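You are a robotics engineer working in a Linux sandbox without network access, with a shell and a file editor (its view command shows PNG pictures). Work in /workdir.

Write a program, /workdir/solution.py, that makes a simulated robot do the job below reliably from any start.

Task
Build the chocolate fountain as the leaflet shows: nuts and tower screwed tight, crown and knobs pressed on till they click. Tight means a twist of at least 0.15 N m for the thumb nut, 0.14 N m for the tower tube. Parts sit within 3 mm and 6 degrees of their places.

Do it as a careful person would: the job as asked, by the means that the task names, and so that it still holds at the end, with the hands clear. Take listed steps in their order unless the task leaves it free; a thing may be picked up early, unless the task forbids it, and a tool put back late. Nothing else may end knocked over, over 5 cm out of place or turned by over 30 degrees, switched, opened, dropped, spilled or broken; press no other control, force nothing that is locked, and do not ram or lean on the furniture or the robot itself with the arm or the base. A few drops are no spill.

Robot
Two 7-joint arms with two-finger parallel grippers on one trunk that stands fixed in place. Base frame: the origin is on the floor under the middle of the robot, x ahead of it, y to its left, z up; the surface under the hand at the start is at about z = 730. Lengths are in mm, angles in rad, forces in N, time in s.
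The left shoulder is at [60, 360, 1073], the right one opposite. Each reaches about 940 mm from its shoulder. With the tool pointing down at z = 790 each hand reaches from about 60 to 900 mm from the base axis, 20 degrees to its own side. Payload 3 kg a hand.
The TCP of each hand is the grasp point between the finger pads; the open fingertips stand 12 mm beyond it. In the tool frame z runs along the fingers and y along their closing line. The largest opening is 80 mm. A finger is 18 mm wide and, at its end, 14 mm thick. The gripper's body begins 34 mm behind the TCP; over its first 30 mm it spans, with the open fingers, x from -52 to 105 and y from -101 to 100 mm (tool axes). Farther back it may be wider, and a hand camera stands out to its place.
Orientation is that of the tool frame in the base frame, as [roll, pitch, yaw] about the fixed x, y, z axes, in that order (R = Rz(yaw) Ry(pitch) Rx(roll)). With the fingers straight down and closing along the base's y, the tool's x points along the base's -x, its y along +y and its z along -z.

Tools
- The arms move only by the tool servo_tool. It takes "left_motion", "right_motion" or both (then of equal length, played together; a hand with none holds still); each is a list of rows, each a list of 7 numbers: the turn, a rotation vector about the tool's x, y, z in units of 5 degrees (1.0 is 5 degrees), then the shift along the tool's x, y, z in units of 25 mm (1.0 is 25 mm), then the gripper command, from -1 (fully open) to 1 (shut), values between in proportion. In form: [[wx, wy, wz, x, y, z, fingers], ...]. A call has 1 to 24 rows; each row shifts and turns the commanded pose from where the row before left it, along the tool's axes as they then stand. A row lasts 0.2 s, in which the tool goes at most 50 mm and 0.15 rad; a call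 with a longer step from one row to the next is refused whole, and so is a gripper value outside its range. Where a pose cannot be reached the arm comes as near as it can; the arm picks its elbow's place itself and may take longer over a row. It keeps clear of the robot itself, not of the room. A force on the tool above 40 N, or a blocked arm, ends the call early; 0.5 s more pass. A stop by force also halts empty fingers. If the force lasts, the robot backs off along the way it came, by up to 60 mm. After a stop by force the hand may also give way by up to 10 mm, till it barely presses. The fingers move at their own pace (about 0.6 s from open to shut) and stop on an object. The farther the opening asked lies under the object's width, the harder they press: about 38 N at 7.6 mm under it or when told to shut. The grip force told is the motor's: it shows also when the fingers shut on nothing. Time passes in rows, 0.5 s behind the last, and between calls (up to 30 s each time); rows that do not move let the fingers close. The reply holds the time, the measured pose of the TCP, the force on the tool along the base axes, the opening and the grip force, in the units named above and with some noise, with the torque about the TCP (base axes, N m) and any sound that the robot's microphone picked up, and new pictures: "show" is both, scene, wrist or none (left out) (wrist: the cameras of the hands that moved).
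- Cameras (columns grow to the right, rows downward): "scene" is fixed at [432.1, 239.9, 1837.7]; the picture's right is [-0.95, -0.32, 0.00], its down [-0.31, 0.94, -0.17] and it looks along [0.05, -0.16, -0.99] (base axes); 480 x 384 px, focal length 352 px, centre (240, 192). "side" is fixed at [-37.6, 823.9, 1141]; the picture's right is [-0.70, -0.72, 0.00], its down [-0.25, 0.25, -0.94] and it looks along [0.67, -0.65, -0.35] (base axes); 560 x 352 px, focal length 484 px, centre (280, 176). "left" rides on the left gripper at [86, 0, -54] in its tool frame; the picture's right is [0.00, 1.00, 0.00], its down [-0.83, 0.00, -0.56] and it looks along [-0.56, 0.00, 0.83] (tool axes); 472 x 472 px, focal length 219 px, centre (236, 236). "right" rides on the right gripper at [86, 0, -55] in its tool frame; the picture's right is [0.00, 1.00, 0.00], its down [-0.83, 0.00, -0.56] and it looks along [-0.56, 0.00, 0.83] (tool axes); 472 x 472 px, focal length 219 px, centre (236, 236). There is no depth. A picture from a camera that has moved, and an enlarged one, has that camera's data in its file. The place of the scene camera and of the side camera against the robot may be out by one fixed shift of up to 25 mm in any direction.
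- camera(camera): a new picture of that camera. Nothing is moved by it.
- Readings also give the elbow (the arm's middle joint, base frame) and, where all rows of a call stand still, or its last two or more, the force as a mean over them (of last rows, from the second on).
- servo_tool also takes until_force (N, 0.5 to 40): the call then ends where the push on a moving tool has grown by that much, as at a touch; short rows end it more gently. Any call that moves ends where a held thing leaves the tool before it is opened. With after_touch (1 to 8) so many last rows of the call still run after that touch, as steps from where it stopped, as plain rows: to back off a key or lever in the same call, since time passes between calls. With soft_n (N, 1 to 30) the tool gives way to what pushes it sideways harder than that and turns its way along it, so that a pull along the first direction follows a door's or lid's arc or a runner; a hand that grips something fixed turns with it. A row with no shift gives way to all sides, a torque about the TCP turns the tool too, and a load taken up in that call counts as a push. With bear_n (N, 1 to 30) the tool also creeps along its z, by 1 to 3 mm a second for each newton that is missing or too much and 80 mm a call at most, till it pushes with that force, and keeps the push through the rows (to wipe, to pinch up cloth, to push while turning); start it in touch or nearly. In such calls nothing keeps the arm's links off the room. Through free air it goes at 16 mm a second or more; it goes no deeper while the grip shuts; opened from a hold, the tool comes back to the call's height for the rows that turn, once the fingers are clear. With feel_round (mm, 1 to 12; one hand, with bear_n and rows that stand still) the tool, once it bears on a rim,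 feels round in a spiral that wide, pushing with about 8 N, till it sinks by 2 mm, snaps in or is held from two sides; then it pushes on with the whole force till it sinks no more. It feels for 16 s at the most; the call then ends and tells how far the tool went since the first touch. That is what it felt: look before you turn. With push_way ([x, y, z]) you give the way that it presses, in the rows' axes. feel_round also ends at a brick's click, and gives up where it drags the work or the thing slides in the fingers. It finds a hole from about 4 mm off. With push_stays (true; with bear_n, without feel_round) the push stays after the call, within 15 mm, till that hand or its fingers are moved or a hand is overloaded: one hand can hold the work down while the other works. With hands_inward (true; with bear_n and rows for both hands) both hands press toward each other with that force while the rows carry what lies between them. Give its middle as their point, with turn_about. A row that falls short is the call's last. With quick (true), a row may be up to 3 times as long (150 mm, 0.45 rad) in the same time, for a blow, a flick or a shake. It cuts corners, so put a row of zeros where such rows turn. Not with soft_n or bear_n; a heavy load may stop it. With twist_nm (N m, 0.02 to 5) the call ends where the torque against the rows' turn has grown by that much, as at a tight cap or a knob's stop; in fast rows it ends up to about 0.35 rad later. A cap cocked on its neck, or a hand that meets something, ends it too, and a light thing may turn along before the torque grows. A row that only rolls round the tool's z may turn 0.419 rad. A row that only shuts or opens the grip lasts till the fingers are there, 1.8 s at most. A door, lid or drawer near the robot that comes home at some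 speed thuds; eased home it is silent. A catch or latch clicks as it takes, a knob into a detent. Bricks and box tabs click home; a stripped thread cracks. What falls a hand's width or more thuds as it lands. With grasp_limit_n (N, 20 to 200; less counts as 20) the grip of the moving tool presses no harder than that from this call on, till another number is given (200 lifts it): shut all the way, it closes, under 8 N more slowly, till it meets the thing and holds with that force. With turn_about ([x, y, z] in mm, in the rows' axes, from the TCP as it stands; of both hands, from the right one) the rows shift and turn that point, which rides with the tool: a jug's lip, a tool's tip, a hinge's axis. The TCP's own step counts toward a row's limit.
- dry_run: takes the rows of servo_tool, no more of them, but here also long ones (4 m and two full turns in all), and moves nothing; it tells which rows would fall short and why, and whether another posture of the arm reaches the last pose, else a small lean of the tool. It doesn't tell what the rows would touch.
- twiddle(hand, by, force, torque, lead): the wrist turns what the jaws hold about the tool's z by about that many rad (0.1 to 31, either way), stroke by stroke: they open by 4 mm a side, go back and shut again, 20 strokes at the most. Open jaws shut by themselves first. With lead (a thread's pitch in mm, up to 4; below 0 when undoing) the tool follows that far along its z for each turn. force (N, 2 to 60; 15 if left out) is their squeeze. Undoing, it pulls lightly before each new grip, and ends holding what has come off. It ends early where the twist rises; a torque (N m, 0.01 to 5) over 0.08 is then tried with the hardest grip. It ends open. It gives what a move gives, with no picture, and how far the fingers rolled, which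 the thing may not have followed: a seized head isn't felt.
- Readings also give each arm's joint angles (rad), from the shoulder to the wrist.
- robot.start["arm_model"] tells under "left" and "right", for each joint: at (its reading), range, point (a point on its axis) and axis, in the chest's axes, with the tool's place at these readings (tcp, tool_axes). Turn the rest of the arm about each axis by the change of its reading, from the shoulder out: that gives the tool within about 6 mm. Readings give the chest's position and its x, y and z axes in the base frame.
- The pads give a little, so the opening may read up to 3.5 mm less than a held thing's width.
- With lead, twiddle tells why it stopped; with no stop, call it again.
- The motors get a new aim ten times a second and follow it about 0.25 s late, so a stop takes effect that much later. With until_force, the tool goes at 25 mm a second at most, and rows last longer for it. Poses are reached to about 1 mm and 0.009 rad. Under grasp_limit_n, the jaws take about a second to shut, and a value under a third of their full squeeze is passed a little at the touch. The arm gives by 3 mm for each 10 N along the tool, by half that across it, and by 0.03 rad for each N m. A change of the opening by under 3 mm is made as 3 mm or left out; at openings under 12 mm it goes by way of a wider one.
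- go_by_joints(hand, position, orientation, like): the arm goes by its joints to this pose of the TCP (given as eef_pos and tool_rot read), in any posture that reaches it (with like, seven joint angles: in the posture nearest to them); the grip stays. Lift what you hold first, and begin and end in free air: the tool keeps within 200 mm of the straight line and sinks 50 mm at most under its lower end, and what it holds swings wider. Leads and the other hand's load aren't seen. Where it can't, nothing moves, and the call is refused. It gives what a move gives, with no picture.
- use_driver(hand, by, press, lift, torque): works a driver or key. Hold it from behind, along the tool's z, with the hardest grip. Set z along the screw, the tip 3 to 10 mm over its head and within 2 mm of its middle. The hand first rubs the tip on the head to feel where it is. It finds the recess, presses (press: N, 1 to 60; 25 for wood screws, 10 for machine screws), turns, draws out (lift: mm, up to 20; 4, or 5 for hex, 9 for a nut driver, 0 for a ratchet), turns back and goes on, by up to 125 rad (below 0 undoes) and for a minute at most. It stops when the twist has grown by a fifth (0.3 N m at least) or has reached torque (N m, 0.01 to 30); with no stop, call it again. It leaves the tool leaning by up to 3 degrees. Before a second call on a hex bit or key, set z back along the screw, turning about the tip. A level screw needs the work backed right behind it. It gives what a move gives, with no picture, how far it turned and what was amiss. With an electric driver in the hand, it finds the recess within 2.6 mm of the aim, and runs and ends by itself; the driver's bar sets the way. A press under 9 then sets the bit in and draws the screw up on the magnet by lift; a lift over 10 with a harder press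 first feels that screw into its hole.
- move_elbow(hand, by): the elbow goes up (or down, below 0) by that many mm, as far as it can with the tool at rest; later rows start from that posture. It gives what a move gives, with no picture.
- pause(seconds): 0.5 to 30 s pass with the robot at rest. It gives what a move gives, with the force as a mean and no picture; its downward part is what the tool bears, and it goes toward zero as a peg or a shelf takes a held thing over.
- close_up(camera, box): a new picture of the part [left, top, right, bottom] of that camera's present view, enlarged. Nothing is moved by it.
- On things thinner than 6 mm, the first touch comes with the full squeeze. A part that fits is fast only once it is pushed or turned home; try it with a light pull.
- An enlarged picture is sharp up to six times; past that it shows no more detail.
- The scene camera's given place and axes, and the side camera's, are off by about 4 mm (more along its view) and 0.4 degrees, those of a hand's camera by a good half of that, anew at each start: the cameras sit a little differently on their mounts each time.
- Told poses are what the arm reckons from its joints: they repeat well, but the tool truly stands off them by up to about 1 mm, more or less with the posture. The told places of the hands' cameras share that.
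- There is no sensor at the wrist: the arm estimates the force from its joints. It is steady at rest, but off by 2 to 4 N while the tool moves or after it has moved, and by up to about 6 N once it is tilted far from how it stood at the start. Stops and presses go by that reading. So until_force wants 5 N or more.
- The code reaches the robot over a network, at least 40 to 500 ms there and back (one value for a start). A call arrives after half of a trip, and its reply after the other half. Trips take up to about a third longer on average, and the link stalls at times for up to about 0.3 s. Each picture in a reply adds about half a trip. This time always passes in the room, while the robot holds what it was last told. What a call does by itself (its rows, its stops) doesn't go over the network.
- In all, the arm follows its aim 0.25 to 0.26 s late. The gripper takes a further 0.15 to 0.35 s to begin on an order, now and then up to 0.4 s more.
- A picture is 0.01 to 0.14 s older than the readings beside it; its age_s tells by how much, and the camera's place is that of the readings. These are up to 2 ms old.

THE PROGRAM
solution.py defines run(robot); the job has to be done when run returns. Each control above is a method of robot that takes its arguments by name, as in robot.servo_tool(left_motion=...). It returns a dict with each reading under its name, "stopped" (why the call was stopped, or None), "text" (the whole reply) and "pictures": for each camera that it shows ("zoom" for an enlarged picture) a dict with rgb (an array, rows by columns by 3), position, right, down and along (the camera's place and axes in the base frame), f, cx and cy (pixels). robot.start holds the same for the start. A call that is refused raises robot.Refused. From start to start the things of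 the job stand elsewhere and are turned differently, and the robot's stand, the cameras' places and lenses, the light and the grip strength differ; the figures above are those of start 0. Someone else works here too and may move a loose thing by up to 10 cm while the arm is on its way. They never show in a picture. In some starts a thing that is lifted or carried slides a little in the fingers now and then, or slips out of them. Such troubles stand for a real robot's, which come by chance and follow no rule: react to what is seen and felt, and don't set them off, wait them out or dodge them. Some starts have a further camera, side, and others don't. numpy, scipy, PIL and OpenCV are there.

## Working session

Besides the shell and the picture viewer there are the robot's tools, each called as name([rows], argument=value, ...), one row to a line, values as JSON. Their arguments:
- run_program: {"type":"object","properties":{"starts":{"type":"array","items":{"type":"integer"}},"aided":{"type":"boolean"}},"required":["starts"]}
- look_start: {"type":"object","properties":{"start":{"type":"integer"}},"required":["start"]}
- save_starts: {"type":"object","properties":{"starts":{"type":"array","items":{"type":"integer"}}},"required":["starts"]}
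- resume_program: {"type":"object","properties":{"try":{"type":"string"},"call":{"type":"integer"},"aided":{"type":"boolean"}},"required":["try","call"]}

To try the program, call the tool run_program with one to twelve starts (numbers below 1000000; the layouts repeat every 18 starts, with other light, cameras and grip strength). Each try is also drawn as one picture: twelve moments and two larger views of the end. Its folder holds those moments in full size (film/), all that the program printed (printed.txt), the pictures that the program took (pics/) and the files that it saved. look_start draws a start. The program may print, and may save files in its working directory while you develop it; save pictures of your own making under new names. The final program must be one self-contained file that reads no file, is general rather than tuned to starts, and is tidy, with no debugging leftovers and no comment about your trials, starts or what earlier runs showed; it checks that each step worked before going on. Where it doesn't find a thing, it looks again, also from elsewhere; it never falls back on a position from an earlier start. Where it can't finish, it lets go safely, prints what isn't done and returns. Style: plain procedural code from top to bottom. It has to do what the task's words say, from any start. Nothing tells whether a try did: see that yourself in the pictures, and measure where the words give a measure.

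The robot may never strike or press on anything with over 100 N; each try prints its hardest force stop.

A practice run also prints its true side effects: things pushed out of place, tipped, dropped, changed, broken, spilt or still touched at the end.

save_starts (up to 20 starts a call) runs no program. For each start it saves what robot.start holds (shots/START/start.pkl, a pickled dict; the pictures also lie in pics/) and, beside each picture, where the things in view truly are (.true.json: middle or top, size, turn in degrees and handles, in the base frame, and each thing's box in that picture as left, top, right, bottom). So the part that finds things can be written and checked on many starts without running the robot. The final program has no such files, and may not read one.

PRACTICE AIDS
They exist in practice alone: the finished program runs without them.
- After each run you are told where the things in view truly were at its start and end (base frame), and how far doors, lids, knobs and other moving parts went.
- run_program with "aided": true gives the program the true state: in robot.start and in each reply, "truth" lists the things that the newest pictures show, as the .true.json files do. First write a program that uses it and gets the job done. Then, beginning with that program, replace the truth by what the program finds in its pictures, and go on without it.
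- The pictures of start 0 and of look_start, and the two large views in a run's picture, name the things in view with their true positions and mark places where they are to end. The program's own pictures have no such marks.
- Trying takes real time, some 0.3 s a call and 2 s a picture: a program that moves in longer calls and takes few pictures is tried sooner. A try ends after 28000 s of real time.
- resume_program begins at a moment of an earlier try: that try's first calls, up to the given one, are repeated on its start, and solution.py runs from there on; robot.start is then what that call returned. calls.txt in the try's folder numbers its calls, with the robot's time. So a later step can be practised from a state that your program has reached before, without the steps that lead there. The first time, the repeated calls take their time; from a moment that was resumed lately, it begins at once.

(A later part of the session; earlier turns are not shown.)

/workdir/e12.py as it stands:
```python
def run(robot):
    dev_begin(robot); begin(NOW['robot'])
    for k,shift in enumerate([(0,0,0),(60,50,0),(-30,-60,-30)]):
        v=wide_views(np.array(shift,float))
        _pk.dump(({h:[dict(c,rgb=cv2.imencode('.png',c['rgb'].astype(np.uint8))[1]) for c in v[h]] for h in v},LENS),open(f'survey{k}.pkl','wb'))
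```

```bash
cd /workdir; cat e12.py | head -40; for r in runs/032_* runs/031_start55; do echo == $r; grep -E '^(!!|\?\?)|slip|SLIP|heard|lost' $r/log.txt | sed -E 's/ M\[[^]]*\]//; s/ +/ /g' | cut -c1-200 | grep -v 'loose' | head -6; done
```

```text
_S=b'\x80\x04\x95\x03\x00\x01\x00\x00\x00\x00\x00]\x94(]\x94(}\x94(\x8c\x04kind\x94\x8c\x05auger\x94\x8c\x02at\x94\x8c\x16numpy._core.multiarray\x94\x8c\x0c_reconstruct\x94\x93\x94\x8c\x05numpy\x94\x8c\x07ndarray\x94\x93\x94K\x00\x85\x94C\x01b\x94\x87\x94R\x94(K\x01K\x03\x85\x94h\t\x8c\x05dtype\x94\x93\x94\x8c\x02f8\x94\x89\x88\x87\x94R\x94(K\x03\x8c\x01<\x94NNNJ\xff\xff\xff\xffJ\xff\xff\xff\xffK\x00t\x94b\x89C\x18\xc8\xabs\xc0\xd0\xc5\x85@\xdb\x84\xaa=r\x8fU\xc0\xd6\xf1\xeb\xbc\x070\x87@\x94t\x94b\x8c\x04axes\x94h\x08h\x0bK\x00\x85\x94h\r\x87\x94R\x94(K\x01K\x03K\x03\x86\x94h\x15\x89CH\x8c\xf9=\xf6W\xc0\xdd\xbf\x1f\x7f\xe4\xdb\x0bU\xec?\x87\xbc\xac\xbd\xd0\xfe9?\xf5e\x1d\xbe\x01U\xec\xbf\xa4r\x13\xb0F\xc0\xdd\xbf0W\x8e;\xeb\xfel\xbfI\xb8\x06\xbck)h\xbf\x8d\xa6!\xd0\'[`\xbf\x1c\xe3\xbb\xb2\xf2\xff\xef?\x94t\x94b\x8c\x05score\x94G?\xe4\xfe\xd7t\xfe\xd7uu}\x94(h\x03\x8c\tthumb nut\x94h\x05h\x08h\x0bK\x00\x85\x94h\r\x87\x94R\x94(K\x01K\x03\x85\x94h\x15\x89C\x18:^\xb4\x06D ~@\x95w\xb8j\xfaFW\xc0\x00\x00\x00\x00\x00\xd0\x86@\x94t\x94bh\x1ah\x08h\x0bK\x00\x85\x94h\r\x87\x94R\x94(K\x01K\x03K\x03\x86\x94h\x15\x89CH\x00\x00\x00\x00\x00\x00\xf0?w\xc6\x0e\xc1\xc9!\xf2=\xf9\xd5T\x0e\x82\xfe$>\xc5\xbc\xe9\xc3\xc9!\xf2\xbd\x00\x00\x00\x00\x00\x00\xf0?\x0e\xa9n\xfe\x9fh\x11>\xbd\xf8J\x0e\x82\xfe$\xbe^>\x9e\xfe\x9fh\x11\xbe\x00\x00\x00\x00\x00\x00\xf0?\x94t\x94bh!h\x06\x8c\x06scalar\x94\x93\x94h\x12\x8c\x02f8\x94\x89\x88\x87\x94R\x94(K\x03h\x16NNNJ\xff\xff\xff\xffJ\xff\xff\xff\xffK\x00t\x94bC\x08\x1b\xf5\x9d\xfd\x88\xfa\xec?\x94\x86\x94R\x94u}\x94(h\x03\x8c\x08red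 knob\x94h\x05h\x08h\x0bK\x00\x85\x94h\r\x87\x94R\x94(K\x01K\x03\x85\x94h\x15\x89C\x18j?b\xef\xa9b~@\xc3\xaf-{\x8a\xe7M@\x00\x00\x00\x00\x00\xd0\x86@\x94t\x94bh\x1ah\x08h\x0bK\x00\x85\x94h\r\x87\x94R\x94(K\x01K\x03K\x03\x86\x94h\x15\x89CH\x00\x00\x00\x00\x00\x00\xf0?\x8eb\xbb\x92\xfb\x0b\x11>\xa9x3\xdb\x06\x8b9>n\xab+\x90\xfb\x0b\x11\xbe\x00\x00\x00\x00\x00\x00\xf0?\xc6*\xafX\xc4\xab\x19\xbec\xd2N\xdb\x06\x8b9\xbe>\xbd\xfbV\xc4\xab\x19>\x00\x00\x00\x00\x00\x00\xf0?\x94t\x94bh!h1h4C\x08\x90\xc2\xf5x\x01\xc6\xec?\x94\x86\x94R\x94u}\x94(h\x03\x8c\x05basin\x94h\x05h\x08h\x0bK\x00\x85\x94h\r\x87\x94R\x94(K\x01K\x03\x85\x94h\x15\x89C\x18?~6\x08\xa7\xf6\x80@*"\xdd\xdf\xf8\x90v@\x00\x00\x00\x00\x00\xd0\x86@\x94t\x94bh\x1ah\x08h\x0bK\x00\x85\x94h\r\x87\x94R\x94(K\x01K\x03K\x03\x86\x94h\x15\x89CH\x02\xa5O\xa4\xf8\xff\xef?U\xfb\xc6\x9bb\xb3e?H\xfa\xc6\xd7-xX\xbeM\xfc\xc6\x9bb\xb3e\xbf\x04\xa5O\xa4\xf8\xff\xef?\x9f\x89V7B$4\xbe\xa9bJ\n\xbetX>\x88\xc1\xa6\xbc\x9df4>\xfe\xff\xff\xff\xff\xff\xef?\x94t\x94bh!h1h4C\x08\x078\xa7\x8e\x04\x8e\xec?\x94\x86\x94R\x94u}\x94(h\x03\x8c\nsmall tier\x94h\x05h\x08h\x0bK\x00\x85\x94h\r\x87\x94R\x94(K\x01K\x03\x85\x94h\x15\x89C\x18i\xbd\xa4\xc5:\x06~@\xf6\x00yE\x9e\x9fk\xc0\x00\x00\x00\x00\x00\xd0\x86@\x94t\x94bh\x1ah\x08h\x0bK\x00\x85\x94h\r\x87\x94R\x94(K\x01K\x03K\x03\x86\x94h\x15\x89CH\x00\x00\x00\x00\x00\x00\xf0?\x1b\xedr\x1e=?#\xbdt\xb2.\xb0gs\x1d>S$\x8eI\xc1>#=\x00\x00\x00\x00\x00\x00\xf0?\x03\x0b\xd5d\x9b\xd1 >\xb8\xb3.\xb0gs\x1d\xbeu\n\xd5d\x9b\xd1 \xbe\x00\x00\x00\x00\x00\x00\xf0?\x94t\x94bh!h1h4C\x089\x8e\xe3\x88\x888\xec?\x94\x86\x94R\x94u}\x94(h\x03h#h\x05h\x08h\x0bK\x00\x85\x94h\r\x87\x94R\x94(K\x01K\x03\x85\x94h\x15\x89C\x18\x93\x88\xd4C~\xef}@(\x8b\x0c\xe5}\xe1m@\x00\x00\x00\x00\x00\xd0\x86@\x94t\x94bh\x1ah\x08h\x0bK\x00\x85\x94h\r\x87\x94R\x94(K\x01K\x03K\x03\x86\x94h\x15\x89CH\x00\x00\x00\x00\x00\x00\xf0?\xafa\xc8\x93:\xba\x8b=\x84\x00Mm\xb4~\r\xbe\x9f\x0c\xbc\x1f7\xba\x8b\xbd\x00\x00\x00\x00\x00\x00\xf0?m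 \x07Y\x0e\xf9=>\x96?Pm\xb4~\r>\xa5\x13\x07Y\x0e\xf9=\xbe\x00\x00\x00\x00\x00\x00\xf0?\x94t\x94bh!h1h4C\x08\xcak(O\xae\x12\xec?\x94\x86\x94R\x94u}\x94(h\x03\x8c\x0bmedium tier\x94h\x05h\x08h\x0bK\x00\x85\x94h\r\x87\x94R\x94(K\x01K\x03\x85\x94h\x15\x89C\x18\'\xae\xd0\xaf\xc1\xc1\x86@\xf5j\xc4}\xa1Hl\xc0\x00\x00\x00\x00\x00\xd0\x86@\x94t\x94bh\x1ah\x08h\x0bK\x00\x85\x94h\r\x87\x94R\x94(K\x01K\x03K\x03\x86\x94h\x15\x89CH\x00\x00\x00\x00\x00\x00\xf0?\x02t\x0f\xe6\x93+\x1b=\x16\x9alBrq3\xbebu\x19\xfc\x1e \x1b\xbd\x00\x00\x00\x00\x00\x00\xf0?\xff?\xdeJ\x0f\xdbB>\x16\x9blBrq3>\xbd?\xdeJ\x0f\xdbB\xbe\x00\x00\x00\x00\x00\x00\xf0?\x94t\x94bh!h1h4C\x08\xc7q\x1c\xc7\xcf\xdb\xeb?\x94\x86\x94R\x94u}\x94(h\x03\x8c\x04seal\x94h\x05h\x08h\x0bK\x00\x85\x94h\r\x87\x94R\x94(K\x01K\x03\x85\x94h\x15\x89C\x18\x8aJIR")\x89@m\xd17\x1e>\x85j@\x00\x00\x00\x00\x00\xd0\x86@\x94t\x94bh\x1ah\x08h\x0bK\x00\x85\x94h\r\x87\x94R\x94(K\x01K\x03K\x03\x86\x94h\x15\x89CH\x00\x00\x00\x00\x00\x00\xf0?6n\x0f\x01\x98&\x0c\xbe\xf9\xe2T\xa3\x9f\x18%>@\xe2\xe5\x03\x98&\x0c>\x00\x00\x00\x00\x00\x00\xf0?\xb2E\xd9\x96\xb77!\xbe\xe7L\x18\xa3\x9f\x18%\xbe\xa6\x81#\x97\xb77!>\x00\x00\x00\x00\x00\x00\xf0?\x94t\x94bh!h1h4C\x08\xf6\xd6\x86\xd93\xc3\xeb?\x94\x86\x94R\x94u}\x94(h\x03\x8c\x04foot\x94h\x05h\x08h\x0bK\x00\x85\x94h\r\x87\x94R\x94(K\x01K\x03\x85\x94h\x15\x89C\x18\x13>\x9e<\x98\'\x87@\x8e\x97[\x0e\x11\xfds@\x00\x00\x00\x00\x00\xd0\x86@\x94t\x94bh\x1ah\x08h\x0bK\x00\x85\x94h\r\x87\x94R\x94(K\x01K\x03K\x03\x86\x94h\x15\x89CHM)\xaa\xf0\xa4 \xe4?\xf5\xba|\xb3\x9a\xe0\xe8\xbfT\xe6\xce_\x97\xabS>\xf4\xba|\xb3\x9a\xe0\xe8?P)\xaa\xf0\xa4 \xe4?\xb4\xe5\xb07\xe7\xe8C>\x89E\x00\x95\x85\x1cT\xbei\xc6\xc9}\xa3\x0fB>\xfd\xff\xff\xff\xff\xff\xef?\x94t\x94bh!h1h4C\x08\xf8F\x14\x18\x17\xc8\xea?\x94\x86\x94R\x94u}\x94(h\x03\x8c\nlarge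 tier\x94h\x05h\x08h\x0bK\x00\x85\x94h\r\x87\x94R\x94(K\x01K\x03\x85\x94h\x15\x89C\x18sD[f0R\x86@\x90\t\x0b\xc0C\xc1~@\x00\x00\x00\x00\x00\xd0\x86@\x94t\x94bh\x1ah\x08h\x0bK\x00\x85\x94h\r\x87\x94R\x94(K\x01K\x03K\x03\x86\x94h\x15\x89CH\xfd\xff\xff\xff\xff\xff\xef?\xb0\xf4\xb12pI\xfa<H?\xbb\x9d\xecPX\xbe\xa6\xcd\xc1\x80\\\n\xfb\xbc\xff\xff\xff\xff\xff\xff\xef?\x91,\x045`\xbc?\xbe:?\xbb\x9d\xecPX>3-\x045`\xbc?>\xfd\xff\xff\xff\xff\xff\xef?\x94t\x94bh!h1h4C\x089\x8e\xe3hD\xad\xea?\x94\x86\x94R\x94u}\x94(h\x03h#h\x05h\x08h\x0bK\x00\x85\x94h\r\x87\x94R\x94(K\x01K\x03\x85\x94h\x15\x89C\x18n\x0b\x81\t=\x80~@Y\xf1\xb2\xd1\xe8\xe6g@\x00\x00\x00\x00\x00\xd0\x86@\x94t\x94bh\x1ah\x08h\x0bK\x00\x85\x94h\r\x87\x94R\x94(K\x01K\x03K\x03\x86\x94h\x15\x89CH\x00\x00\x00\x00\x00\x00\xf0?\xfb\xec\xe0\xb9A\x1d!>3\xa9\xfd\x16}\xb3\x19\xbe\xed~\x17\xb8A\x1d!\xbe\x00\x00\x00\x00\x00\x00\xf0?\x8e\xab\x99\xdaL\xccA>w\x10\xc0\x1b}\xb3\x19>\xda-~\xdaL\xccA\xbe\x00\x00\x00\x00\x00\x00\xf0?\x94t\x94bh!h1h4C\x08\x88\xb3\xf2\xf3l\xbf\xe9?\x94\x86\x94R\x94u}\x94(h\x03\x8c\x06sleeve\x94h\x05h\x08h\x0bK\x00\x85\x94h\r\x87\x94R\x94(K\x01K\x03\x85\x94h\x15\x89C\x18\xea1\x05\x12\x08\xce{@\xa3\xc5\xfe\x03\xa6\xdf\x7f@\x00\x00\x00\x00\x00\xd0\x86@\x94t\x94bh\x1ah\x08h\x0bK\x00\x85\x94h\r\x87\x94R\x94(K\x01K\x03K\x03\x86\x94h\x15\x89CH\x00\x00\x00\x00\x00\x00\xf0?\x81|c\xaes)\x0c\xbe\x8f"q\xc4\xc5\xf2=>\x97\xc3K\xbes)\x0c>\x00\x00\x00\x00\x00\x00\xf0?\xa2\xcb\xfe\xd3A\xff0\xbe\x17M5\xc4\xc5\xf2=\xbe\x848h\xd4A\xff0>\x00\x00\x00\x00\x00\x00\xf0?\x94t\x94bh!h1h4C\x08\x91\x98\xb7\xa3\x9dy\xe8?\x94\x86\x94R\x94u}\x94(h\x03\x8c\nwhite knob\x94h\x05h\x08h\x0bK\x00\x85\x94h\r\x87\x94R\x94(K\x01K\x03\x85\x94h\x15\x89C\x180O\x80^\xc8F\x88@\x9a.I0\xc8\xe9B\xc0\x00\x00\x00\x00\x00\xd0\x86@\x94t\x94bh\x1ah\x08h\x0bK\x00\x85\x94h\r\x87\x94R\x94(K\x01K\x03K\x03\x86\x94h\x15\x89CH\x00\x00\x00\x00\x00\x00\xf0?\xcb}g\xfb\x8ca\xdf\xbd\x8bM<Tes3\xbe\x1d\xdazU\x8da\xdf=\x00\x00\x00\x00\x00\x00\xf0?\xbe\xe6:5\x19\x862>[83Tes3>HpD5\x19\x862\xbe\x00\x00\x00\x00\x00\x00\xf0?\x94t\x94bh!h1h4C\x08\x00\x00\x00\x80\x00J\xe8?\x94\x86\x94R\x94u}\x94(h\x03\x8c\x05crown\x94h\x05h\x08h\x0bK\x00\x85\x94h\r\x87\x94R\x94(K\x01K\x03\x85\x94h\x15\x89C\x18\xaf\xd6\x01\xf4\xf9\xb4{@\x04\x19\x8fP|\xc30\xc0\x00\x00\x00\x00\x00\xd0\x86@\x94t\x94bh\x1ah\x08h\x0bK\x00\x85\x94h\r\x87\x94R\x94(K\x01K\x03K\x03\x86\x94h\x15\x89CH\x00\x00\x00\x00\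x00\x00\xf0?\x83\x83F/g\xdc\xf0<\x8e\x0e[\x07\xb55\x08>\xad\nF\xc9\xcc\xde\xf0\xbc\x00\x00\x00\x00\x00\x00\xf0?V$\xee\xa9]X)>$\x0e[\x07\xb55\x08\xbe\\$\xee\xa9]X)\xbe\x00\x00\x00\x00\x00\x00\xf0?\x94t\x94bh!h1h4C\x08\xd5<\xc8\xdd\xd7F\xe8?\x94\x86\x94R\x94u}\x94(h\x03h\xd1h\x05h\x08h\x0bK\x00\x85\x94h\r\x87\x94R\x94(K\x01K\x03\x85\x94h\x15\x89C\x18\xf9\x96F\xa6j\x12\x82@72\xd4\x9c\xff\xff~@\x00\x00\x00\x00\x00\xd0\x86@\x94t\x94bh\x1ah\x08h\x0bK\x00\x85\x94h\r\x87\x94R\x94(K\x01K\x03K\x03\x86\x94h\x15\x89CH\x00\x00\x00\x00\x00\x00\xf0?\xd49\x9fM@U\x1d>l\x89 \xfe\x01#?\xbe<\\xX@U\x1d\xbe\x00\x00\x00\x00\x00\x00\xf0?\xb5\xd65\x14BL6\xbeR\x05}\xfd\x01#?>!,\x1a\x15BL6>\x00\x00\x00\x00\x00\x00\xf0?\x94t\x94bh!h1h4C\x08]t\xd15zH\xe6?\x94\x86\x94R\x94u}\x94(h\x03\x8c\x04tube\x94h\x05h\x08h\x0bK\x00\x85\x94h\r\x87\x94R\x94(K\x01K\x03\x85\x94h\x15\x89C\x18\xd2\xbc\xb9\x13;\xcd\x7f@\x16\x0f\xb5\xf6j\xbaT\xc0\\!v>\x91\x89\x87@\x94t\x94bh\x1ah\x08h\x0bK\x00\x85\x94h\r\x87\x94R\x94(K\x01K\x03K\x03\x86\x94h\x15\x89CH\x97I\x15Dag\xcf?$\xdcZ??d\xe0\xbf=\xe2\xa9>xV\xea?\xa6 \xa4\x9dy\x07\xdc\xbf<\xee\x95W\x17]\xe6?r\xbag\xaf\x87\x18\xe2?=\xa3\x9er\x05\xad\xeb\xbf,\xa0\x9a\xed\xec\xf2\xdf\xbf\xdd\xf2\xa8\xa1\xa3\x12\xab\xbf\x94t\x94bh!h1h\x12\x8c\x02f4\x94\x89\x88\x87\x94R\x94(K\x03h\x16NNNJ\xff\xff\xff\xffJ\xff\xff\xff\xffK\x00t\x94bC\x04\xe5#\x82?\x94\x86\x94R\x94ue]\x94((G@\x81p\x00\x00\x00\x00\x00G\xc0y\xe0\x00\x00\x00\x00\x00G@\x10\x00\x00\x00\x00\x00\x00G@\x87\xa0\xcc\xcc\xcc\xcc\xcdt\x94(G@\x81p\x00\x00\x00\x00\x00G\xc0y \x00\x00\x00\x00\x00G@\x10\x00\x00\x00\x00\x00\x00G@\x87\xa0\xcc\xcc\xcc\xcc\xcdt\x94(G@\x81p\x00\x00\x00\x00\x00G\xc0x`\x00\x00\x00\x00\x00G@\x10\x00\x00\x00\x00\x00\x00G@\x87\xa0\xcc\xcc\xcc\xcc\xcdt\x94(G@\x81p\x00\x00\x00\x00\x00G\xc0w\xa0\x00\x00\x00\x00\x00G@\x10\x00\x00\x00\x00\x00\x00G@\x87\xa0\xcc\xcc\xcc\xcc\xcdt\x94(G@\x81p\x00\x00\x00\x00\x00G\xc0v\xe0\x00\x00\x00\x00\x00G@\x10\x00\x00\x00\x00\x00\x00G@\x87\xa0\xcc\xcc\xcc\xcc\xcdt\x94(G@\x81p\x00\x00\x00\x00\x00G\xc0v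 \x00\x00\x00\x00\x00G@\x10\x00\x00\x00\x00\x00\x00G@\x87\xa0\xcc\xcc\xcc\xcc\xcdt\x94(G@\x81p\x00\x00\x00\x00\x00G\xc0u`\x00\x00\x00\x00\x00G@\x10\x00\x00\x00\x00\x00\x00G@\x87\xa0\xcc\xcc\xcc\xcc\xcdt\x94(G@\x81\xd0\x00\x00\x00\x00\x00G\xc0y\xe0\x00\x00\x00\x00\x00G@\x10\x00\x00\x00\x00\x00\x00G@\x87\xa0\xcc\xcc\xcc\xcc\xcdt\x94(G@\x81\xd0\x00\x00\x00\x00\x00G\xc0y \x00\x00\x00\x00\x00G@\x10\x00\x00\x00\x00\x00\x00G@\x87\xf8\xcc\xcc\xcc\xcc\xcdt\x94(G@\x81\xd0\x00\x00\x00\x00\x00G\xc0x`\x00\x00\x00\x00\x00G@\x10\x00\x00\x00\x00\x00\x00G@\x87\xf8\xcc\xcc\xcc\xcc\xcdt\x94(G@\x81\xd0\x00\x00\x00\x00\x00G\xc0w\xa0\x00\x00\x00\x00\x00G@\x10\x00\x00\x00\x00\x00\x00G@\x87\xf8\xcc\xcc\xcc\xcc\xcdt\x94(G@\x81\xd0\x00\x00\x00\x00\x00G\xc0v\xe0\x00\x00\x00\x00\x00G@\x10\x00\x00\x00\x00\x00\x00G@\x87\xa0\xcc\xcc\xcc\xcc\xcdt\x94(G@\x81\xd0\x00\x00\x00\x00\x00G\xc0v \x00\x00\x00\x00\x00G@\x10\x00\x00\x00\x00\x00\x00G@\x87\xa0\xcc\xcc\xcc\xcc\xcdt\x94(G@\x81\xd0\x00\x00\x00\x00\x00G\xc0u`\x00\x00\x00\x00\x00G@\x10\x00\x00\x00\x00\x00\x00G@\x87\xf8\xcc\xcc\xcc\xcc\xcdt\x94(G@\x81\xd0\x00\x00\x00\x00\x00G\xc0t\xa0\x00\x00\x00\x00\x00G@\x10\x00\x00\x00\x00\x00\x00G@\x87\xf8\xcc\xcc\xcc\xcc\xcdt\x94(G@\x820\x00\x00\x00\x00\x00G\xc0\x7f\xe0\x00\x00\x00\x00\x00G@\x10\x00\x00\x00\x00\x00\x00G@\x87\xa0\xcc\xcc\xcc\xcc\xcdt\x94(G@\x820\x00\x00\x00\x00\x00G\xc0y\xe0\x00\x00\x00\x00\x00G@\x10\x00\x00\x00\x00\x00\x00G@\x87\xf8\xcc\xcc\xcc\xcc\xcdt\x94(G@\x820\x00\x00\x00\x00\x00G\xc0y \x00\x00\x00\x00\x00G@\x10\x00\x00\x00\x00\x00\x00G@\x87\xf8\xcc\xcc\xcc\xcc\xcdt\x94(G@\x820\x00\x00\x00\x00\x00G\xc0x`\x00\x00\x00\x00\x00G@\x10\x00\x00\x00\x00\x00\x00G@\x87\xf8\xcc\xcc\xcc\xcc\xcdt\x94(G@\x820\x00\x00\x00\x00\x00G\xc0t\xa0\x00\x00\x00\x00\x00G@\x10\x00\x00\x00\x00\x00\x00G@\x87\xf8\xcc\xcc\xcc\xcc\xcdt\x94(G@\x820\x00\x00\x00\x00\x00G\xc0s\xe0\x00\x00\x00\x00\x00G@\x10\x00\x00\x00\x00\x00\x00G@\x87\xf8\xcc\xcc\xcc\xcc\xcdt\x94(G@\x82\x90\x00\x00\x00\x00\x00G\xc0\x80\xb0\x00\x00\x00\x00\x00G@\x10\x00\x00\x00\x00\x00\x00G@\x87\xa0\xcc\xcc\xcc\xcc\xcdt\x94(G@\x82\x90\x00\x00\x00\x00\x00G\xc0~`\x00\x00\x00\x00\x00G@\x10\x00\x00\x00\x00\x00\x00G@\x87\xa0\xcc\xcc\xcc\xcc\xcdt\x94(G@\x82\x90\x00\x00\x00\x00\x00G\xc0}\xa0\x00\x00\x00\x00\x00G@\x10\x00\x00\x00\x00\x00\x00G@\x87\xa0\xcc\xcc\xcc\xcc\xcdt\x94(G@\x82\x90\x00\x00\x00\x00\x00G\xc0y\xe0\x00\x00\x00\x00\x00G@\x10\x00\x00\x00\x00\x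00\x00G@\x87\xf8\xcc\xcc\xcc\xcc\xcdt\x94(G@\x82\x90\x00\x00\x00\x00\x00G\xc0y \x00\x00\x00\x00\x00G@\x10\x00\x00\x00\x00\x00\x00G@\x87\xf8\xcc\xcc\xcc\xcc\xcdt\x94(G@\x82\x90\x00\x00\x00\x00\x00G\xc0x`\x00\x00\x00\x00\x00G@\x10\x00\x00\x00\x00\x00\x00G@\x87\xa0\xcc\xcc\xcc\xcc\xcdt\x94(G@\x82\x90\x00\x00\x00\x00\x00G\xc0t\xa0\x00\x00\x00\x00\x00G@\x10\x00\x00\x00\x00\x00\x00G@\x87\xf8\xcc\xcc\xcc\xcc\xcdt\x94(G@\x82\x90\x00\x00\x00\x00\x00G\xc0s\xe0\x00\x00\x00\x00\x00G@\x10\x00\x00\x00\x00\x00\x00G@\x87\xf8\xcc\xcc\xcc\xcc\xcdt\x94(G@\x82\xf0\x00\x00\x00\x00\x00G\xc0\x81\x10\x00\x00\x00\x00\x00G@\x10\x00\x00\x00\x00\x00\x00G@\x87\xa0\xcc\xcc\xcc\xcc\xcdt\x94(G@\x82\xf0\x00\x00\x00\x00\x00G\xc0\x80\xb0\x00\x00\x00\x00\x00G@\x10\x00\x00\x00\x00\x00\x00G@\x87\xa0\xcc\xcc\xcc\xcc\xcdt\x94(G@\x82\xf0\x00\x00\x00\x00\x00G\xc0~`\x00\x00\x00\x00\x00G@\x10\x00\x00\x00\x00\x00\x00G@\x87\xa0\xcc\xcc\xcc\xcc\xcdt\x94(G@\x82\xf0\x00\x00\x00\x00\x00G\xc0y \x00\x00\x00\x00\x00G@\x10\x00\x00\x00\x00\x00\x00G@\x87\xf8\xcc\xcc\xcc\xcc\xcdt\x94(G@\x82\xf0\x00\x00\x00\x00\x00G\xc0x`\x00\x00\x00\x00\x00G@\x10\x00\x00\x00\x00\x00\x00G@\x87\xe2ffffft\x94(G@\x82\xf0\x00\x00\x00\x00\x00G\xc0w\xa0\x00\x00\x00\x00\x00G@\x10\x00\x00\x00\x00\x00\x00G@\x87\xa0\xcc\xcc\xcc\xcc\xcdt\x94(G@\x82\xf0\x00\x00\x00\x00\x00G\xc0t\xa0\x00\x00\x00\x00\x00G@\x10\x00\x00\x00\x00\x00\x00G@\x87\xf8\xcc\xcc\xcc\xcc\xcdt\x94(G@\x82\xf0\x00\x00\x00\x00\x00G\xc0s\xe0\x00\x00\x00\x00\x00G@\x10\x00\x00\x00\x00\x00\x00G@\x87\xf8\xcc\xcc\xcc\xcc\xcdt\x94(G@\x83P\x00\x00\x00\x00\x00G\xc0\x81\x10\x00\x00\x00\x00\x00G@\x10\x00\x00\x00\x00\x00\x00G@\x87\xa0\xcc\xcc\xcc\xcc\xcdt\x94(G@\x83P\x00\x00\x00\x00\x00G\xc0\x80\xb0\x00\x00\x00\x00\x00G@\x10\x00\x00\x00\x00\x00\x00G@\x87\xa0\xcc\xcc\xcc\xcc\xcdt\x94(G@\x83P\x00\x00\x00\x00\x00G\xc0y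 \x00\x00\x00\x00\x00G@\x10\x00\x00\x00\x00\x00\x00G@\x87\xf8\xcc\xcc\xcc\xcc\xcdt\x94(G@\x83P\x00\x00\x00\x00\x00G\xc0x`\x00\x00\x00\x00\x00G@\x10\x00\x00\x00\x00\x00\x00G@\x87\xf8\xcc\xcc\xcc\xcc\xcdt\x94(G@\x83P\x00\x00\x00\x00\x00G\xc0w\xa0\x00\x00\x00\x00\x00G@\x10\x00\x00\x00\x00\x00\x00G@\x87\xa0\xcc\xcc\xcc\xcc\xcdt\x94(G@\x83P\x00\x00\x00\x00\x00G\xc0u`\x00\x00\x00\x00\x00G@\x10\x00\x00\x00\x00\x00\x00G@\x87\xa0\xcc\xcc\xcc\xcc\xcdt\x94(G@\x83P\x00\x00\x00\x00\x00G\xc0t\xa0\x00\x00\x00\x00\x00G@\x10\x00\x00\x00\x00\x00\x00G@\x87\xf8\xcc\xcc\xcc\xcc\xcdt\x94(G@\x83P\x00\x00\x00\x00\x00G\xc0s\xe0\x00\x00\x00\x00\x00G@\x10\x00\x00\x00\x00\x00\x00G@\x87\xf8\xcc\xcc\xcc\xcc\xcdt\x94(G@\x83\xb0\x00\x00\x00\x00\x00G\xc0\x80\xb0\x00\x00\x00\x00\x00G@\x10\x00\x00\x00\x00\x00\x00G@\x87\xa0\xcc\xcc\xcc\xcc\xcdt\x94(G@\x83\xb0\x00\x00\x00\x00\x00G\xc0v\xe0\x00\x00\x00\x00\x00G@\x10\x00\x00\x00\x00\x00\x00G@\x87\xa0\xcc\xcc\xcc\xcc\xcdt\x94(G@\x83\xb0\x00\x00\x00\x00\x00G\xc0v \x00\x00\x00\x00\x00G@\x< truncated 1785481 characters >\x00\x00\x00G@\x10\x00\x00\x00\x00\x00\x00G@\x8d\x00\x00\x00\x00\x00\x00t\x94(G@\x90\x98\x00\x00\x00\x00\x00G@\x80\xb0\x00\x00\x00\x00\x00G@\x10\x00\x00\x00\x00\x00\x00G@\x87\xf8\x00\x00\x00\x00\x00t\x94(G@\x90\xc8\x00\x00\x00\x00\x00G@\x80\xb0\x00\x00\x00\x00\x00G@\x10\x00\x00\x00\x00\x00\x00G@\x88s33333t\x94(G@\x90\xc8\x00\x00\x00\x00\x00G@\x81\x10\x00\x00\x00\x00\x00G@\x10\x00\x00\x00\x00\x00\x00G@\x89\xa0\x00\x00\x00\x00\x00t\x94(G@\x90\xf8\x00\x00\x00\x00\x00G@\x80\xb0\x00\x00\x00\x00\x00G@\x10\x00\x00\x00\x00\x00\x00G@\x88\xaf33333t\x94(G@\x90\xf8\x00\x00\x00\x00\x00G@\x81\x10\x00\x00\x00\x00\x00G@\x10\x00\x00\x00\x00\x00\x00G@\x8b\x1effffft\x94(G@\x90\xf8\x00\x00\x00\x00\x00G@\x81p\x00\x00\x00\x00\x00G@\x10\x00\x00\x00\x00\x00\x00G@\x8a\xe8\xcc\xcc\xcc\xcc\xcdt\x94(G@\x90\xf8\x00\x00\x00\x00\x00G@\x82\x90\x00\x00\x00\x00\x00G@\x10\x00\x00\x00\x00\x00\x00G@\x8aw33333t\x94(G@\x90\xf8\x00\x00\x00\x00\x00G@\x82\xf0\x00\x00\x00\x00\x00G@\x10\x00\x00\x00\x00\x00\x00G@\x89\xfd\x99\x99\x99\x99\x9at\x94(G@\x91(\x00\x00\x00\x00\x00G@\x80\xb0\x00\x00\x00\x00\x00G@\x10\x00\x00\x00\x00\x00\x00G@\x88\xe8\xcc\xcc\xcc\xcc\xcdt\x94(G@\x91(\x00\x00\x00\x00\x00G@\x81\x10\x00\x00\x00\x00\x00G@\x10\x00\x00\x00\x00\x00\x00G@\x89\xbc\xcc\xcc\xcc\xcc\xcdt\x94(G@\x91(\x00\x00\x00\x00\x00G@\x81p\x00\x00\x00\x00\x00G@\x10\x00\x00\x00\x00\x00\x00G@\x89\x9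affffft\x94(G@\x91(\x00\x00\x00\x00\x00G@\x82\x90\x00\x00\x00\x00\x00G@\x10\x00\x00\x00\x00\x00\x00G@\x8a;33333t\x94(G@\x91(\x00\x00\x00\x00\x00G@\x82\xf0\x00\x00\x00\x00\x00G@\x10\x00\x00\x00\x00\x00\x00G@\x8a;33333t\x94(G@\x91(\x00\x00\x00\x00\x00G@\x83P\x00\x00\x00\x00\x00G@\x10\x00\x00\x00\x00\x00\x00G@\x89\xbc\xcc\xcc\xcc\xcc\xcdt\x94(G@\x91(\x00\x00\x00\x00\x00G@\x85\xf0\x00\x00\x00\x00\x00G@\x10\x00\x00\x00\x00\x00\x00G@\x892ffffft\x94(G@\x91(\x00\x00\x00\x00\x00G@\x86P\x00\x00\x00\x00\x00G@\x10\x00\x00\x00\x00\x00\x00G@\x88\xe8\xcc\xcc\xcc\xcc\xcdt\x94(G@\x91(\x00\x00\x00\x00\x00G@\x86\xb0\x00\x00\x00\x00\x00G@\x10\x00\x00\x00\x00\x00\x00G@\x892ffffft\x94(G@\x91(\x00\x00\x00\x00\x00G@\x87\x10\x00\x00\x00\x00\x00G@\x10\x00\x00\x00\x00\x00\x00G@\x89x\xcc\xcc\xcc\xcc\xcdt\x94(G@\x91X\x00\x00\x00\x00\x00G@\x81\x10\x00\x00\x00\x00\x00G@\x10\x00\x00\x00\x00\x00\x00G@\x88\xe8\xcc\xcc\xcc\xcc\xcdt\x94(G@\x91X\x00\x00\x00\x00\x00G@\x81p\x00\x00\x00\x00\x00G@\x10\x00\x00\x00\x00\x00\x00G@\x88\xe8\xcc\xcc\xcc\xcc\xcdt\x94(G@\x91X\x00\x00\x00\x00\x00G@\x86P\x00\x00\x00\x00\x00G@\x10\x00\x00\x00\x00\x00\x00G@\x892ffffft\x94(G@\x91X\x00\x00\x00\x00\x00G@\x86\xb0\x00\x00\x00\x00\x00G@\x10\x00\x00\x00\x00\x00\x00G@\x892ffffft\x94(G@\x91X\x00\x00\x00\x00\x00G@\x8dp\x00\x00\x00\x00\x00G@\x10\x00\x00\x00\x00\x00\x00G@\x892ffffft\x94(G@\x92x\x00\x00\x00\x00\x00G\xc0s\xe0\x00\x00\x00\x00\x00G@\x10\x00\x00\x00\x00\x00\x00G@\x8f@\xcc\xcc\xcc\xcc\xcdt\x94(G@\x92\xa8\x00\x00\x00\x00\x00G\xc0s\xe0\x00\x00\x00\x00\x00G@\x10\x00\x00\x00\x00\x00\x00G@\x8f \xcc\xcc\xcc\xcc\xcdt\x94(G@\x92\xd8\x00\x00\x00\x00\x00G\xc0s\xe0\x00\x00\x00\x00\x00G@\x10\x00\x00\x00\x00\x00\x00G@\x8f \xcc\xcc\xcc\xcc\xcdt\x94(G@\x93\x08\x00\x00\x00\x00\x00G\xc0s\xe0\x00\x00\x00\x00\x00G@\x10\x00\x00\x00\x00\x00\x00G@\x8f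 \xcc\xcc\xcc\xcc\xcdt\x94(G@\x938\x00\x00\x00\x00\x00G\xc0s\xe0\x00\x00\x00\x00\x00G@\x10\x00\x00\x00\x00\x00\x00G@\x8f6ffffft\x94(G@\x86\xc9\x99\x99\x99\x99\x9aG\xc0b\xa333333G@2\x80\x00\x00\x00\x00\x00G@\x888\x00\x00\x00\x00\x00t\x94(G@\x87jfffffG\xc0e \x00\x00\x00\x00\x00G@&\x00\x00\x00\x00\x00\x00G@\x870\x00\x00\x00\x00\x00t\x94(G@\x86\xcafffffG\xc0e#33333G@&\x00\x00\x00\x00\x00\x00G@\x870\x00\x00\x00\x00\x00t\x94(G@\x86*fffffG\xc0e&fffffG@&\x00\x00\x00\x00\x00\x00G@\x870\x00\x00\x00\x00\x00t\x94(G@\x87i\x99\x99\x99\x99\x9aG\xc0c\x0333333G@&\x00\x00\x00\x00\x00\x00G@\x870\x00\x00\x00\x00\x00t\x94(G@\x86\xc9\x99\x99\x99\x99\x9aG\xc0c\x06fffffG@&\x00\x00\x00\x00\x00\x00G@\x870\x00\x00\x00\x00\x00t\x94(G@\x86)\x99\x99\x99\x99\x9aG\xc0c\t\x99\x99\x99\x99\x9aG@&\x00\x00\x00\x00\x00\x00G@\x870\x00\x00\x00\x00\x00t\x94(G@\x87i\x99\x99\x99\x99\x9aG\xc0`\xe6fffffG@&\x00\x00\x00\x00\x00\x00G@\x870\x00\x00\x00\x00\x00t\x94(G@\x86\xc9\x99\x99\x99\x99\x9aG\xc0`\xec\xcc\xcc\xcc\xcc\xcdG@&\x00\x00\x00\x00\x00\x00G@\x870\x00\x00\x00\x00\x00t\x94(G@\x86)\x99\x99\x99\x99\x9aG\xc0`\xf0\x00\x00\x00\x00\x00G@&\x00\x00\x00\x00\x00\x00G@\x870\x00\x00\x00\x00\x00t\x94(G@\x87h\xcc\xcc\xcc\xcc\xcdG\xc0]\x99\x99\x99\x99\x99\x9aG@&\x00\x00\x00\x00\x00\x00G@\x870\x00\x00\x00\x00\x00t\x94(G@\x86\xc8\xcc\xcc\xcc\xcc\xcdG\xc0]\xa0\x00\x00\x00\x00\x00G@&\x00\x00\x00\x00\x00\x00G@\x870\x00\x00\x00\x00\x00t\x94(G@\x86(\xcc\xcc\xcc\xcc\xcdG\xc0]\xa6fffffG@&\x00\x00\x00\x00\x00\x00G@\x870\x00\x00\x00\x00\x00t\x94(G@\x87h\x00\x00\x00\x00\x00G\xc0Y`\x00\x00\x00\x00\x00G@&\x00\x00\x00\x00\x00\x00G@\x870\x00\x00\x00\x00\x00t\x94(G@\x86\xc8\x00\x00\x00\x00\x00G\xc0YffffffG@&\x00\x00\x00\x00\x00\x00G@\x870\x00\x00\x00\x00\x00t\x94(G@\x86(\x00\x00\x00\x00\x00G\xc0Ys33333G@&\x00\x00\x00\x00\x00\x00G@\x870\x00\x00\x00\x00\x00t\x94(G@\x87g33333G\xc0U,\xcc\xcc\xcc\xcc\xcdG@&\x00\x00\x00\x00\x00\x00G@\x870\x00\x00\x00\x00\x00t\x94(G@\x86\xc733333G\xc0U333333G@&\x00\x00\x00\x00\x00\x00G@\x870\x00\x00\x00\x00\x00t\x94(G@\x86\'33333G\xc0U9\x99\x99\x99\x99\x9aG@&\x00\x00\x00\x00\x00\x00G@\x870\x00\x00\x00\x00\x00t\x94(G@\x87ffffffG\xc0P\xf333333G@&\x00\x00\x00\x00\x00\x00G@\x870\x00\x00\x00\x00\x00t\x94(G@\x86\xc6fffffG\xc0P\xf9\x99\x99\x99\x99\x9aG@&\x00\x00\x00\x00\x00\x00G@\x870\x00\x00\x00\x00\x00t\x94(G@\x86&fffffG\xc0Q\x00\x00\x00\x00\x00\x00G@&\x00\x00\x00\x00\x00\x00G@\x870\x00\x00\x00\x00\x00t\x9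4(G@\x87e\x99\x99\x99\x99\x9aG\xc0I\x80\x00\x00\x00\x00\x00G@&\x00\x00\x00\x00\x00\x00G@\x870\x00\x00\x00\x00\x00t\x94(G@\x86\xc5\x99\x99\x99\x99\x9aG\xc0I\x8c\xcc\xcc\xcc\xcc\xcdG@&\x00\x00\x00\x00\x00\x00G@\x870\x00\x00\x00\x00\x00t\x94(G@\x86%\x99\x99\x99\x99\x9aG\xc0I\x99\x99\x99\x99\x99\x9aG@&\x00\x00\x00\x00\x00\x00G@\x870\x00\x00\x00\x00\x00t\x94(G@\x86\xc6fffffG\xc0RFfffffG@*\x00\x00\x00\x00\x00\x00G@\x87\xe0\x00\x00\x00\x00\x00t\x94e}\x94(\x8c\x02on\x94]\x94j\'V\x00\x00h\x08h\x0bK\x00\x85\x94h\r\x87\x94R\x94(K\x01K\x03\x85\x94j.V\x00\x00\x89C\x18\x96\xd6\xe7w@x\x86@\x0f~\xadJ\x8d\xc2T@\x00\x00\x00\x00\x00\xd0\x86@\x94t\x94bj2V\x00\x00h\x08h\x0bK\x00\x85\x94h\r\x87\x94R\x94(K\x01K\x03K\x03\x86\x94j.V\x00\x00\x89CH\xfdTD\x13\x0eo\xee?S\xe9/7\xef\xc6\xd3?\x00\x00\x00\x00\x00\x00\x00\x00S\xe9/7\xef\xc6\xd3\xbf\xfdTD\x13\x0eo\xee?\x00\x00\x00\x00\x00\x00\x00\x00\x00\x00\x00\x00\x00\x00\x00\x00\x00\x00\x00\x00\x00\x00\x00\x00\xff\xff\xff\xff\xff\xff\xef?\x94t\x94b\x8c\x04pins\x94}\x94(j\x90V\x00\x00h\x08h\x0bK\x00\x85\x94h\r\x87\x94R\x94(K\x01K\x03\x85\x94j.V\x00\x00\x89C\x18\x00\x00\x00\x00\x00\x80\\\xc0\x00\x00\x00\x00\x00\x00@@\x00\x00\x00\x00\x00\x00\x00\x00\x94t\x94bj\xb2V\x00\x00h\x08h\x0bK\x00\x85\x94h\r\x87\x94R\x94(K\x01K\x03\x85\x94j.V\x00\x00\x89C\x18\x00\x00\x00\x00\x00\x80\\\xc0\x00\x00\x00\x00\x00\x00@\xc0\x00\x00\x00\x00\x00\x00\x00\x00\x94t\x94bu\x8c\x05stand\x94]\x94((h1h4C\x08u\xf2\xf5:\xd8\xc9\x86@\x94\x86\x94R\x94h1h4C\x08\x19\x17\x08;+\xa2b\xc0\x94\x86\x94R\x94G@2\x80\x00\x00\x00\x00\x00h1h4C\x08\xcd[\xf3x\x128\x88@\x94\x86\x94R\x94t\x94(h1h4C\x08\xd6\xda\xaa(\xc1j\x87@\x94\x86\x94R\x94h1h4C\x087L\x080\x82\x1ee\xc0\x94\x86\x94R\x94K\x0bh1h4C\x08\xcd[\xf3x\x120\x87@\x94\x86\x94R\x94t\x94(h1h4C\x08\x02`0\xd3\xc1\xca\x86@\x94\x86\x94R\x94h1h4C\x08k\x02\xf2\x90("e\xc0\x94\x86\x94R\x94K\x0bh1h4C\x08\xcd[\xf3x\x120\x87@\x94\x86\x94R\x94t\x94(h1h4C\x08.\xe5\xb5}\xc2*\x86@\x94\x86\x94R\x94h1h4C\x08\x9e\xb8\xdb\xf1\xce%e\xc0\x94\x86\x94R\x94K\x0bh1h4C\x08\xcd[\xf3x\x120\x87@\x94\x86\x94R\x94t\x94(h1h4C\x08\x0b.\x9eE\xfci\x87@\x94\x86\x94R\x94h1h4C\x08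)\x98\x13\xb8\x16\x03c\xc0\x94\x86\x94R\x94K\x0bh1h4C\x08\xcd[\xf3x\x120\x87@\x94\x86\x94R\x94t\x94(h1h4C\x087\xb3#\xf0\xfc\xc9\x86@\x94\x86\x94R\x94h1h4C\x08]N\xfd\x18\xbd\x06c\xc0\x94\x86\x94R\x94K\x0bh1h4C\x08\xcd[\xf3x\x120\x87@\x94\x86\x94R\x94t\x94(h1h4C\x08c8\xa9\x9a\xfd)\x86@\x94\x86\x94R\x94h1h4C\x08\x90\x04\xe7yc\nc\xc0\x94\x86\x94R\x94K\x0bh1h4C\x08\xcd[\xf3x\x120\x87@\x94\x86\x94R\x94t\x94(h1h4C\x08@\x81\x91b7i\x87@\x94\x86\x94R\x94h1h4C\x08\x1b\xe4\x1e@\xab\xe7`\xc0\x94\x86\x94R\x94K\x0bh1h4C\x08\xcd[\xf3x\x120\x87@\x94\x86\x94R\x94t\x94(h1h4C\x08l\x06\x17\r8\xc9\x86@\x94\x86\x94R\x94h1h4C\x08O\x9a\x08\xa1Q\xeb`\xc0\x94\x86\x94R\x94K\x0bh1h4C\x08\xcd[\xf3x\x120\x87@\x94\x86\x94R\x94t\x94(h1h4C\x08\x98\x8b\x9c\xb78)\x86@\x94\x86\x94R\x94h1h4C\x08\x82P\xf2\x01\xf8\xee`\xc0\x94\x86\x94R\x94K\x0bh1h4C\x08\xcd[\xf3x\x120\x87@\x94\x86\x94R\x94t\x94(h1h4C\x08v\xd4\x84\x7frh\x87@\x94\x86\x94R\x94h1h4C\x08\x1a`T\x90\x7f\x98]\xc0\x94\x86\x94R\x94K\x0bh1h4C\x08\xcd[\xf3x\x120\x87@\x94\x86\x94R\x94t\x94(h1h4C\x08\xa1Y\n*s\xc8\x86@\x94\x86\x94R\x94h1h4C\x08\x82\xcc\'R\xcc\x9f]\xc0\x94\x86\x94R\x94K\x0bh1h4C\x08\xcd[\xf3x\x120\x87@\x94\x86\x94R\x94t\x94(h1h4C\x08\xcd\xde\x8f\xd4s(\x86@\x94\x86\x94R\x94h1h4C\x08\xe98\xfb\x13\x19\xa7]\xc0\x94\x86\x94R\x94K\x0bh1h4C\x08\xcd[\xf3x\x120\x87@\x94\x86\x94R\x94t\x94(h1h4C\x08\xab\'x\x9c\xadg\x87@\x94\x86\x94R\x94h1h4C\x08\xfe\xf7j\xa0\xa8aY\xc0\x94\x86\x94R\x94K\x0bh1h4C\x08\xcd[\xf3x\x120\x87@\x94\x86\x94R\x94t\x94(h1h4C\x08\xd6\xac\xfdF\xae\xc7\x86@\x94\x86\x94R\x94h1h4C\x08fd>b\xf5hY\xc0\x94\x86\x94R\x94K\x0bh1h4C\x08\xcd[\xf3x\x120\x87@\x94\x86\x94R\x94t\x94(h1h4C\x08\x022\x83\xf1\xae\'\x86@\x94\x86\x94R\x94h1h4C\x08\xcd\xd0\x11$BpY\xc0\x94\x86\x94R\x94K\x0bh1h4C\x08\xcd[\xf3x\x120\x87@\x94\x86\x94R\x94t\x94(h1h4C\x08\xe0zk\xb9\xe8f\x87@\x94\x86\x94R\x94h1h4C\x08\xe2\x8f\x81\xb0\xd1*U\xc0\x94\x86\x94R\x94K\x0bh1h4C\x08\xcd[\xf3x\x120\x87@\x94\x86\x94R\x94t\x94(h1h4C\x08\x0b\x00\xf1c\xe9\xc6\x86@\x94\x86\x94R\x94h1h4C\x08I\xfcTr\x1e2U\xc0\x94\x86\x94R\x94K\x0bh1h4C\x08\xcd[\xf3x\x120\x87@\x94\x86\x94R\x94t\x94(h1h4C\x087\x85v\x0e\xea&\x86@\x94\x86\x94R\x94h1h4C\x08\xb1h(4k9U\xc0\x94\x86\x94R\x94K\x0bh1h4C\x08\xcd[\xf3x\x120\x87@\x94\x86\x94R\x94t\x94(h1h4C\x08\x15\xce^\xd6#f\x87@\x94\x86\x94R\x94h1h4C\x08\xc7\'\x98\xc0\xfa\xf3P\xc0\x94\x86\x94R\x94K\x0bh1h4C\x08\xcd[\xf3x\x120\x87@\x94\x86\x94R\x94t\x94(h1h4C\x08@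S\xe4\x80$\xc6\x86@\x94\x86\x94R\x94h1h4C\x08.\x94k\x82G\xfbP\xc0\x94\x86\x94R\x94K\x0bh1h4C\x08\xcd[\xf3x\x120\x87@\x94\x86\x94R\x94t\x94(h1h4C\x08l\xd8i+%&\x86@\x94\x86\x94R\x94h1h4C\x08\x96\x00?D\x94\x02Q\xc0\x94\x86\x94R\x94K\x0bh1h4C\x08\xcd[\xf3x\x120\x87@\x94\x86\x94R\x94t\x94(h1h4C\x08J!R\xf3^e\x87@\x94\x86\x94R\x94h1h4C\x08T\x7f]\xa1GzI\xc0\x94\x86\x94R\x94K\x0bh1h4C\x08\xcd[\xf3x\x120\x87@\x94\x86\x94R\x94t\x94(h1h4C\x08u\xa6\xd7\x9d_\xc5\x86@\x94\x86\x94R\x94h1h4C\x08$X\x04%\xe1\x88I\xc0\x94\x86\x94R\x94K\x0bh1h4C\x08\xcd[\xf3x\x120\x87@\x94\x86\x94R\x94t\x94(h1h4C\x08\xa1+]H`%\x86@\x94\x86\x94R\x94h1h4C\x08\xf20\xab\xa8z\x97I\xc0\x94\x86\x94R\x94K\x0bh1h4C\x08\xcd[\xf3x\x120\x87@\x94\x86\x94R\x94t\x94(h1h4C\x08\xc4\xeb\x17\x92`\xc6\x86@\x94\x86\x94R\x94h1h4C\x08\xc61\xeb\xb5jDR\xc0\x94\x86\x94R\x94K\rh1h4C\x08\xcd[\xf3x\x12\xe0\x87@\x94\x86\x94R\x94t\x94eu\x87\x94e.'

def run(robot):
    dev_begin(robot); NOW['sounds']=''; begin(NOW['robot'])
    tr=robot.start['truth']; tr=tr['things'] if isinstance(tr,dict) else tr
    crown=[t for t in tr if t['name']=='fountain basin'][0]['centre']; foot=[t for t in tr if t['name']=='tower foot'][0]['centre']
    T,C,F=min(_pk.loads(_S),key=lambda s:min([apart(t['at'],crown) for t in s[0] if t['kind']=='basin'])+min([apart(t['at'],foot) for t in s[0] if t['kind']=='foot']))
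    THINGS[:]=T; CLUTTER[:]=C; FOUNTAIN.update(F)
    for h in HANDS: park(h)
    n=0; out=[]
    order=[t for t in THINGS if t['kind'] not in ('basin','tube','auger') and best_room(t)>7.9]
    order.sort(key=lambda t:t['at'][1])
    for thing in (order+order[::-1])[:18]:
        if thing.get('gone'): continue
        kind=thing['kind']; phase='pick'; hand=None
        try:
            hand,at,axes,_=choose_grasp(thing,HANDS,lambda *a:True)
            pick_up(hand,thing,at,axes); n+=1; log('-- carry',n,kind)
            z=TABLE+(260 if kind.endswith(('tier','sleeve','crown')) else 130)
            phase='out'; travel(hand,np.append(FOUNTAIN['at'][:2]+(at-FOUNTAIN['at'])[:2]*.1,z),axes); check_grip(hand)
            phase='hover'; call('pause',seconds=2); glide(hand,pose(hand)[0]-20*UP,step=2.0); check_grip(hand)
            phase='back'; travel(hand,at+14*UP,axes); check_grip(hand)
            phase='lower'; glide(hand,at+.5*UP,step=5.0); let_go(hand); THINGS.append(thing)
        except Trouble as e:
            p=pose(hand)[0] if hand else None; thing['gone']=1; HELD.clear(); s=NOW['stopped']
            log('!! TROUBLE',e)
            if hand: park(hand)
            tr=call('camera',camera='scene')['truth']; tr=tr['things'] if isinstance(tr,dict) else tr
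            near=[(t['centre'],t.get('tilt')) for t in tr if kind.split()[-1] in t['name'] and (kind.split()[0] in t['name'] or 'tier' not in kind)]
            print(f'carry {n} t{NOW["t"]:.0f} {kind} from {thing["at"][:2].round()} {phase} at {p} {str(e)[:30]} / {(s or "")[-45:]} -> {near}')
    print('carries',n)
== runs/032_start100
!! TROUBLE the right hand did not get where it was sent
!! TROUBLE the white knob is not properly between the fingers
== runs/032_start101
!! TROUBLE the seal is not properly between the fingers
== runs/032_start102
!! TROUBLE the left hand did not get where it was sent
!! TROUBLE the fingers met something on their way to the thumb nut
!! TROUBLE the left hand has met something
!! TROUBLE the left hand has met something
== runs/032_start103
!! TROUBLE the thumb nut could not be lifted
== runs/032_start104
!! TROUBLE the foot is not properly between the fingers
== runs/032_start105
!! TROUBLE the white knob is not properly between the fingers
== runs/032_start106
!! TROUBLE the fingers met something on their way to the crown
!! TROUBLE the fingers met something on their way to the medium tier
!! TROUBLE the fingers met something on their way to the small tier
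!! TROUBLE the fingers met something on their way to the white knob
!! TROUBLE the fingers met something on their way to the thumb nut
!! TROUBLE the fingers met something on their way to the thumb nut
== runs/032_start55
!! TROUBLE the thumb nut is not properly between the fingers
!! TROUBLE the left hand did not get where it was sent
== runs/031_start55
?? HOLD moved basin [-3.81 -0.15 -1.2 ] 0.9
!! TROUBLE the left hand did not get where it was sent
?? HOLD moved tube [ 1.11 -0.19 -2.4 ] 0.6
#387 servo right=4 until_force=7 t881 [719.2 -64.6 935.7] F[-1.5 -1.6 2.6] o49.7 g40.5 j[0.4 0.7 0. ] heard: snap | stopped in row 3 (right hand): the force on the tool changed by as much as was asked
#414 servo left=19 until_force=30 t920 [601.3 -50.5 784.8] F[-1.1 3. 2.9] o0.0 g29.4 j[ 1. 0.9 -0.4] heard: snap | stopped in row 19 (left hand): the force on the tool changed by as much as was asked;
#442 servo right=19 until_force=30 t958 [ 611. -112.1 785.1] F[-1.7 1.2 4. ] o0.0 g32.1 j[ 0.5 0.6 -0.1] heard: snap | stopped in row 17 (right hand): the force on the tool changed by as much as was a
```

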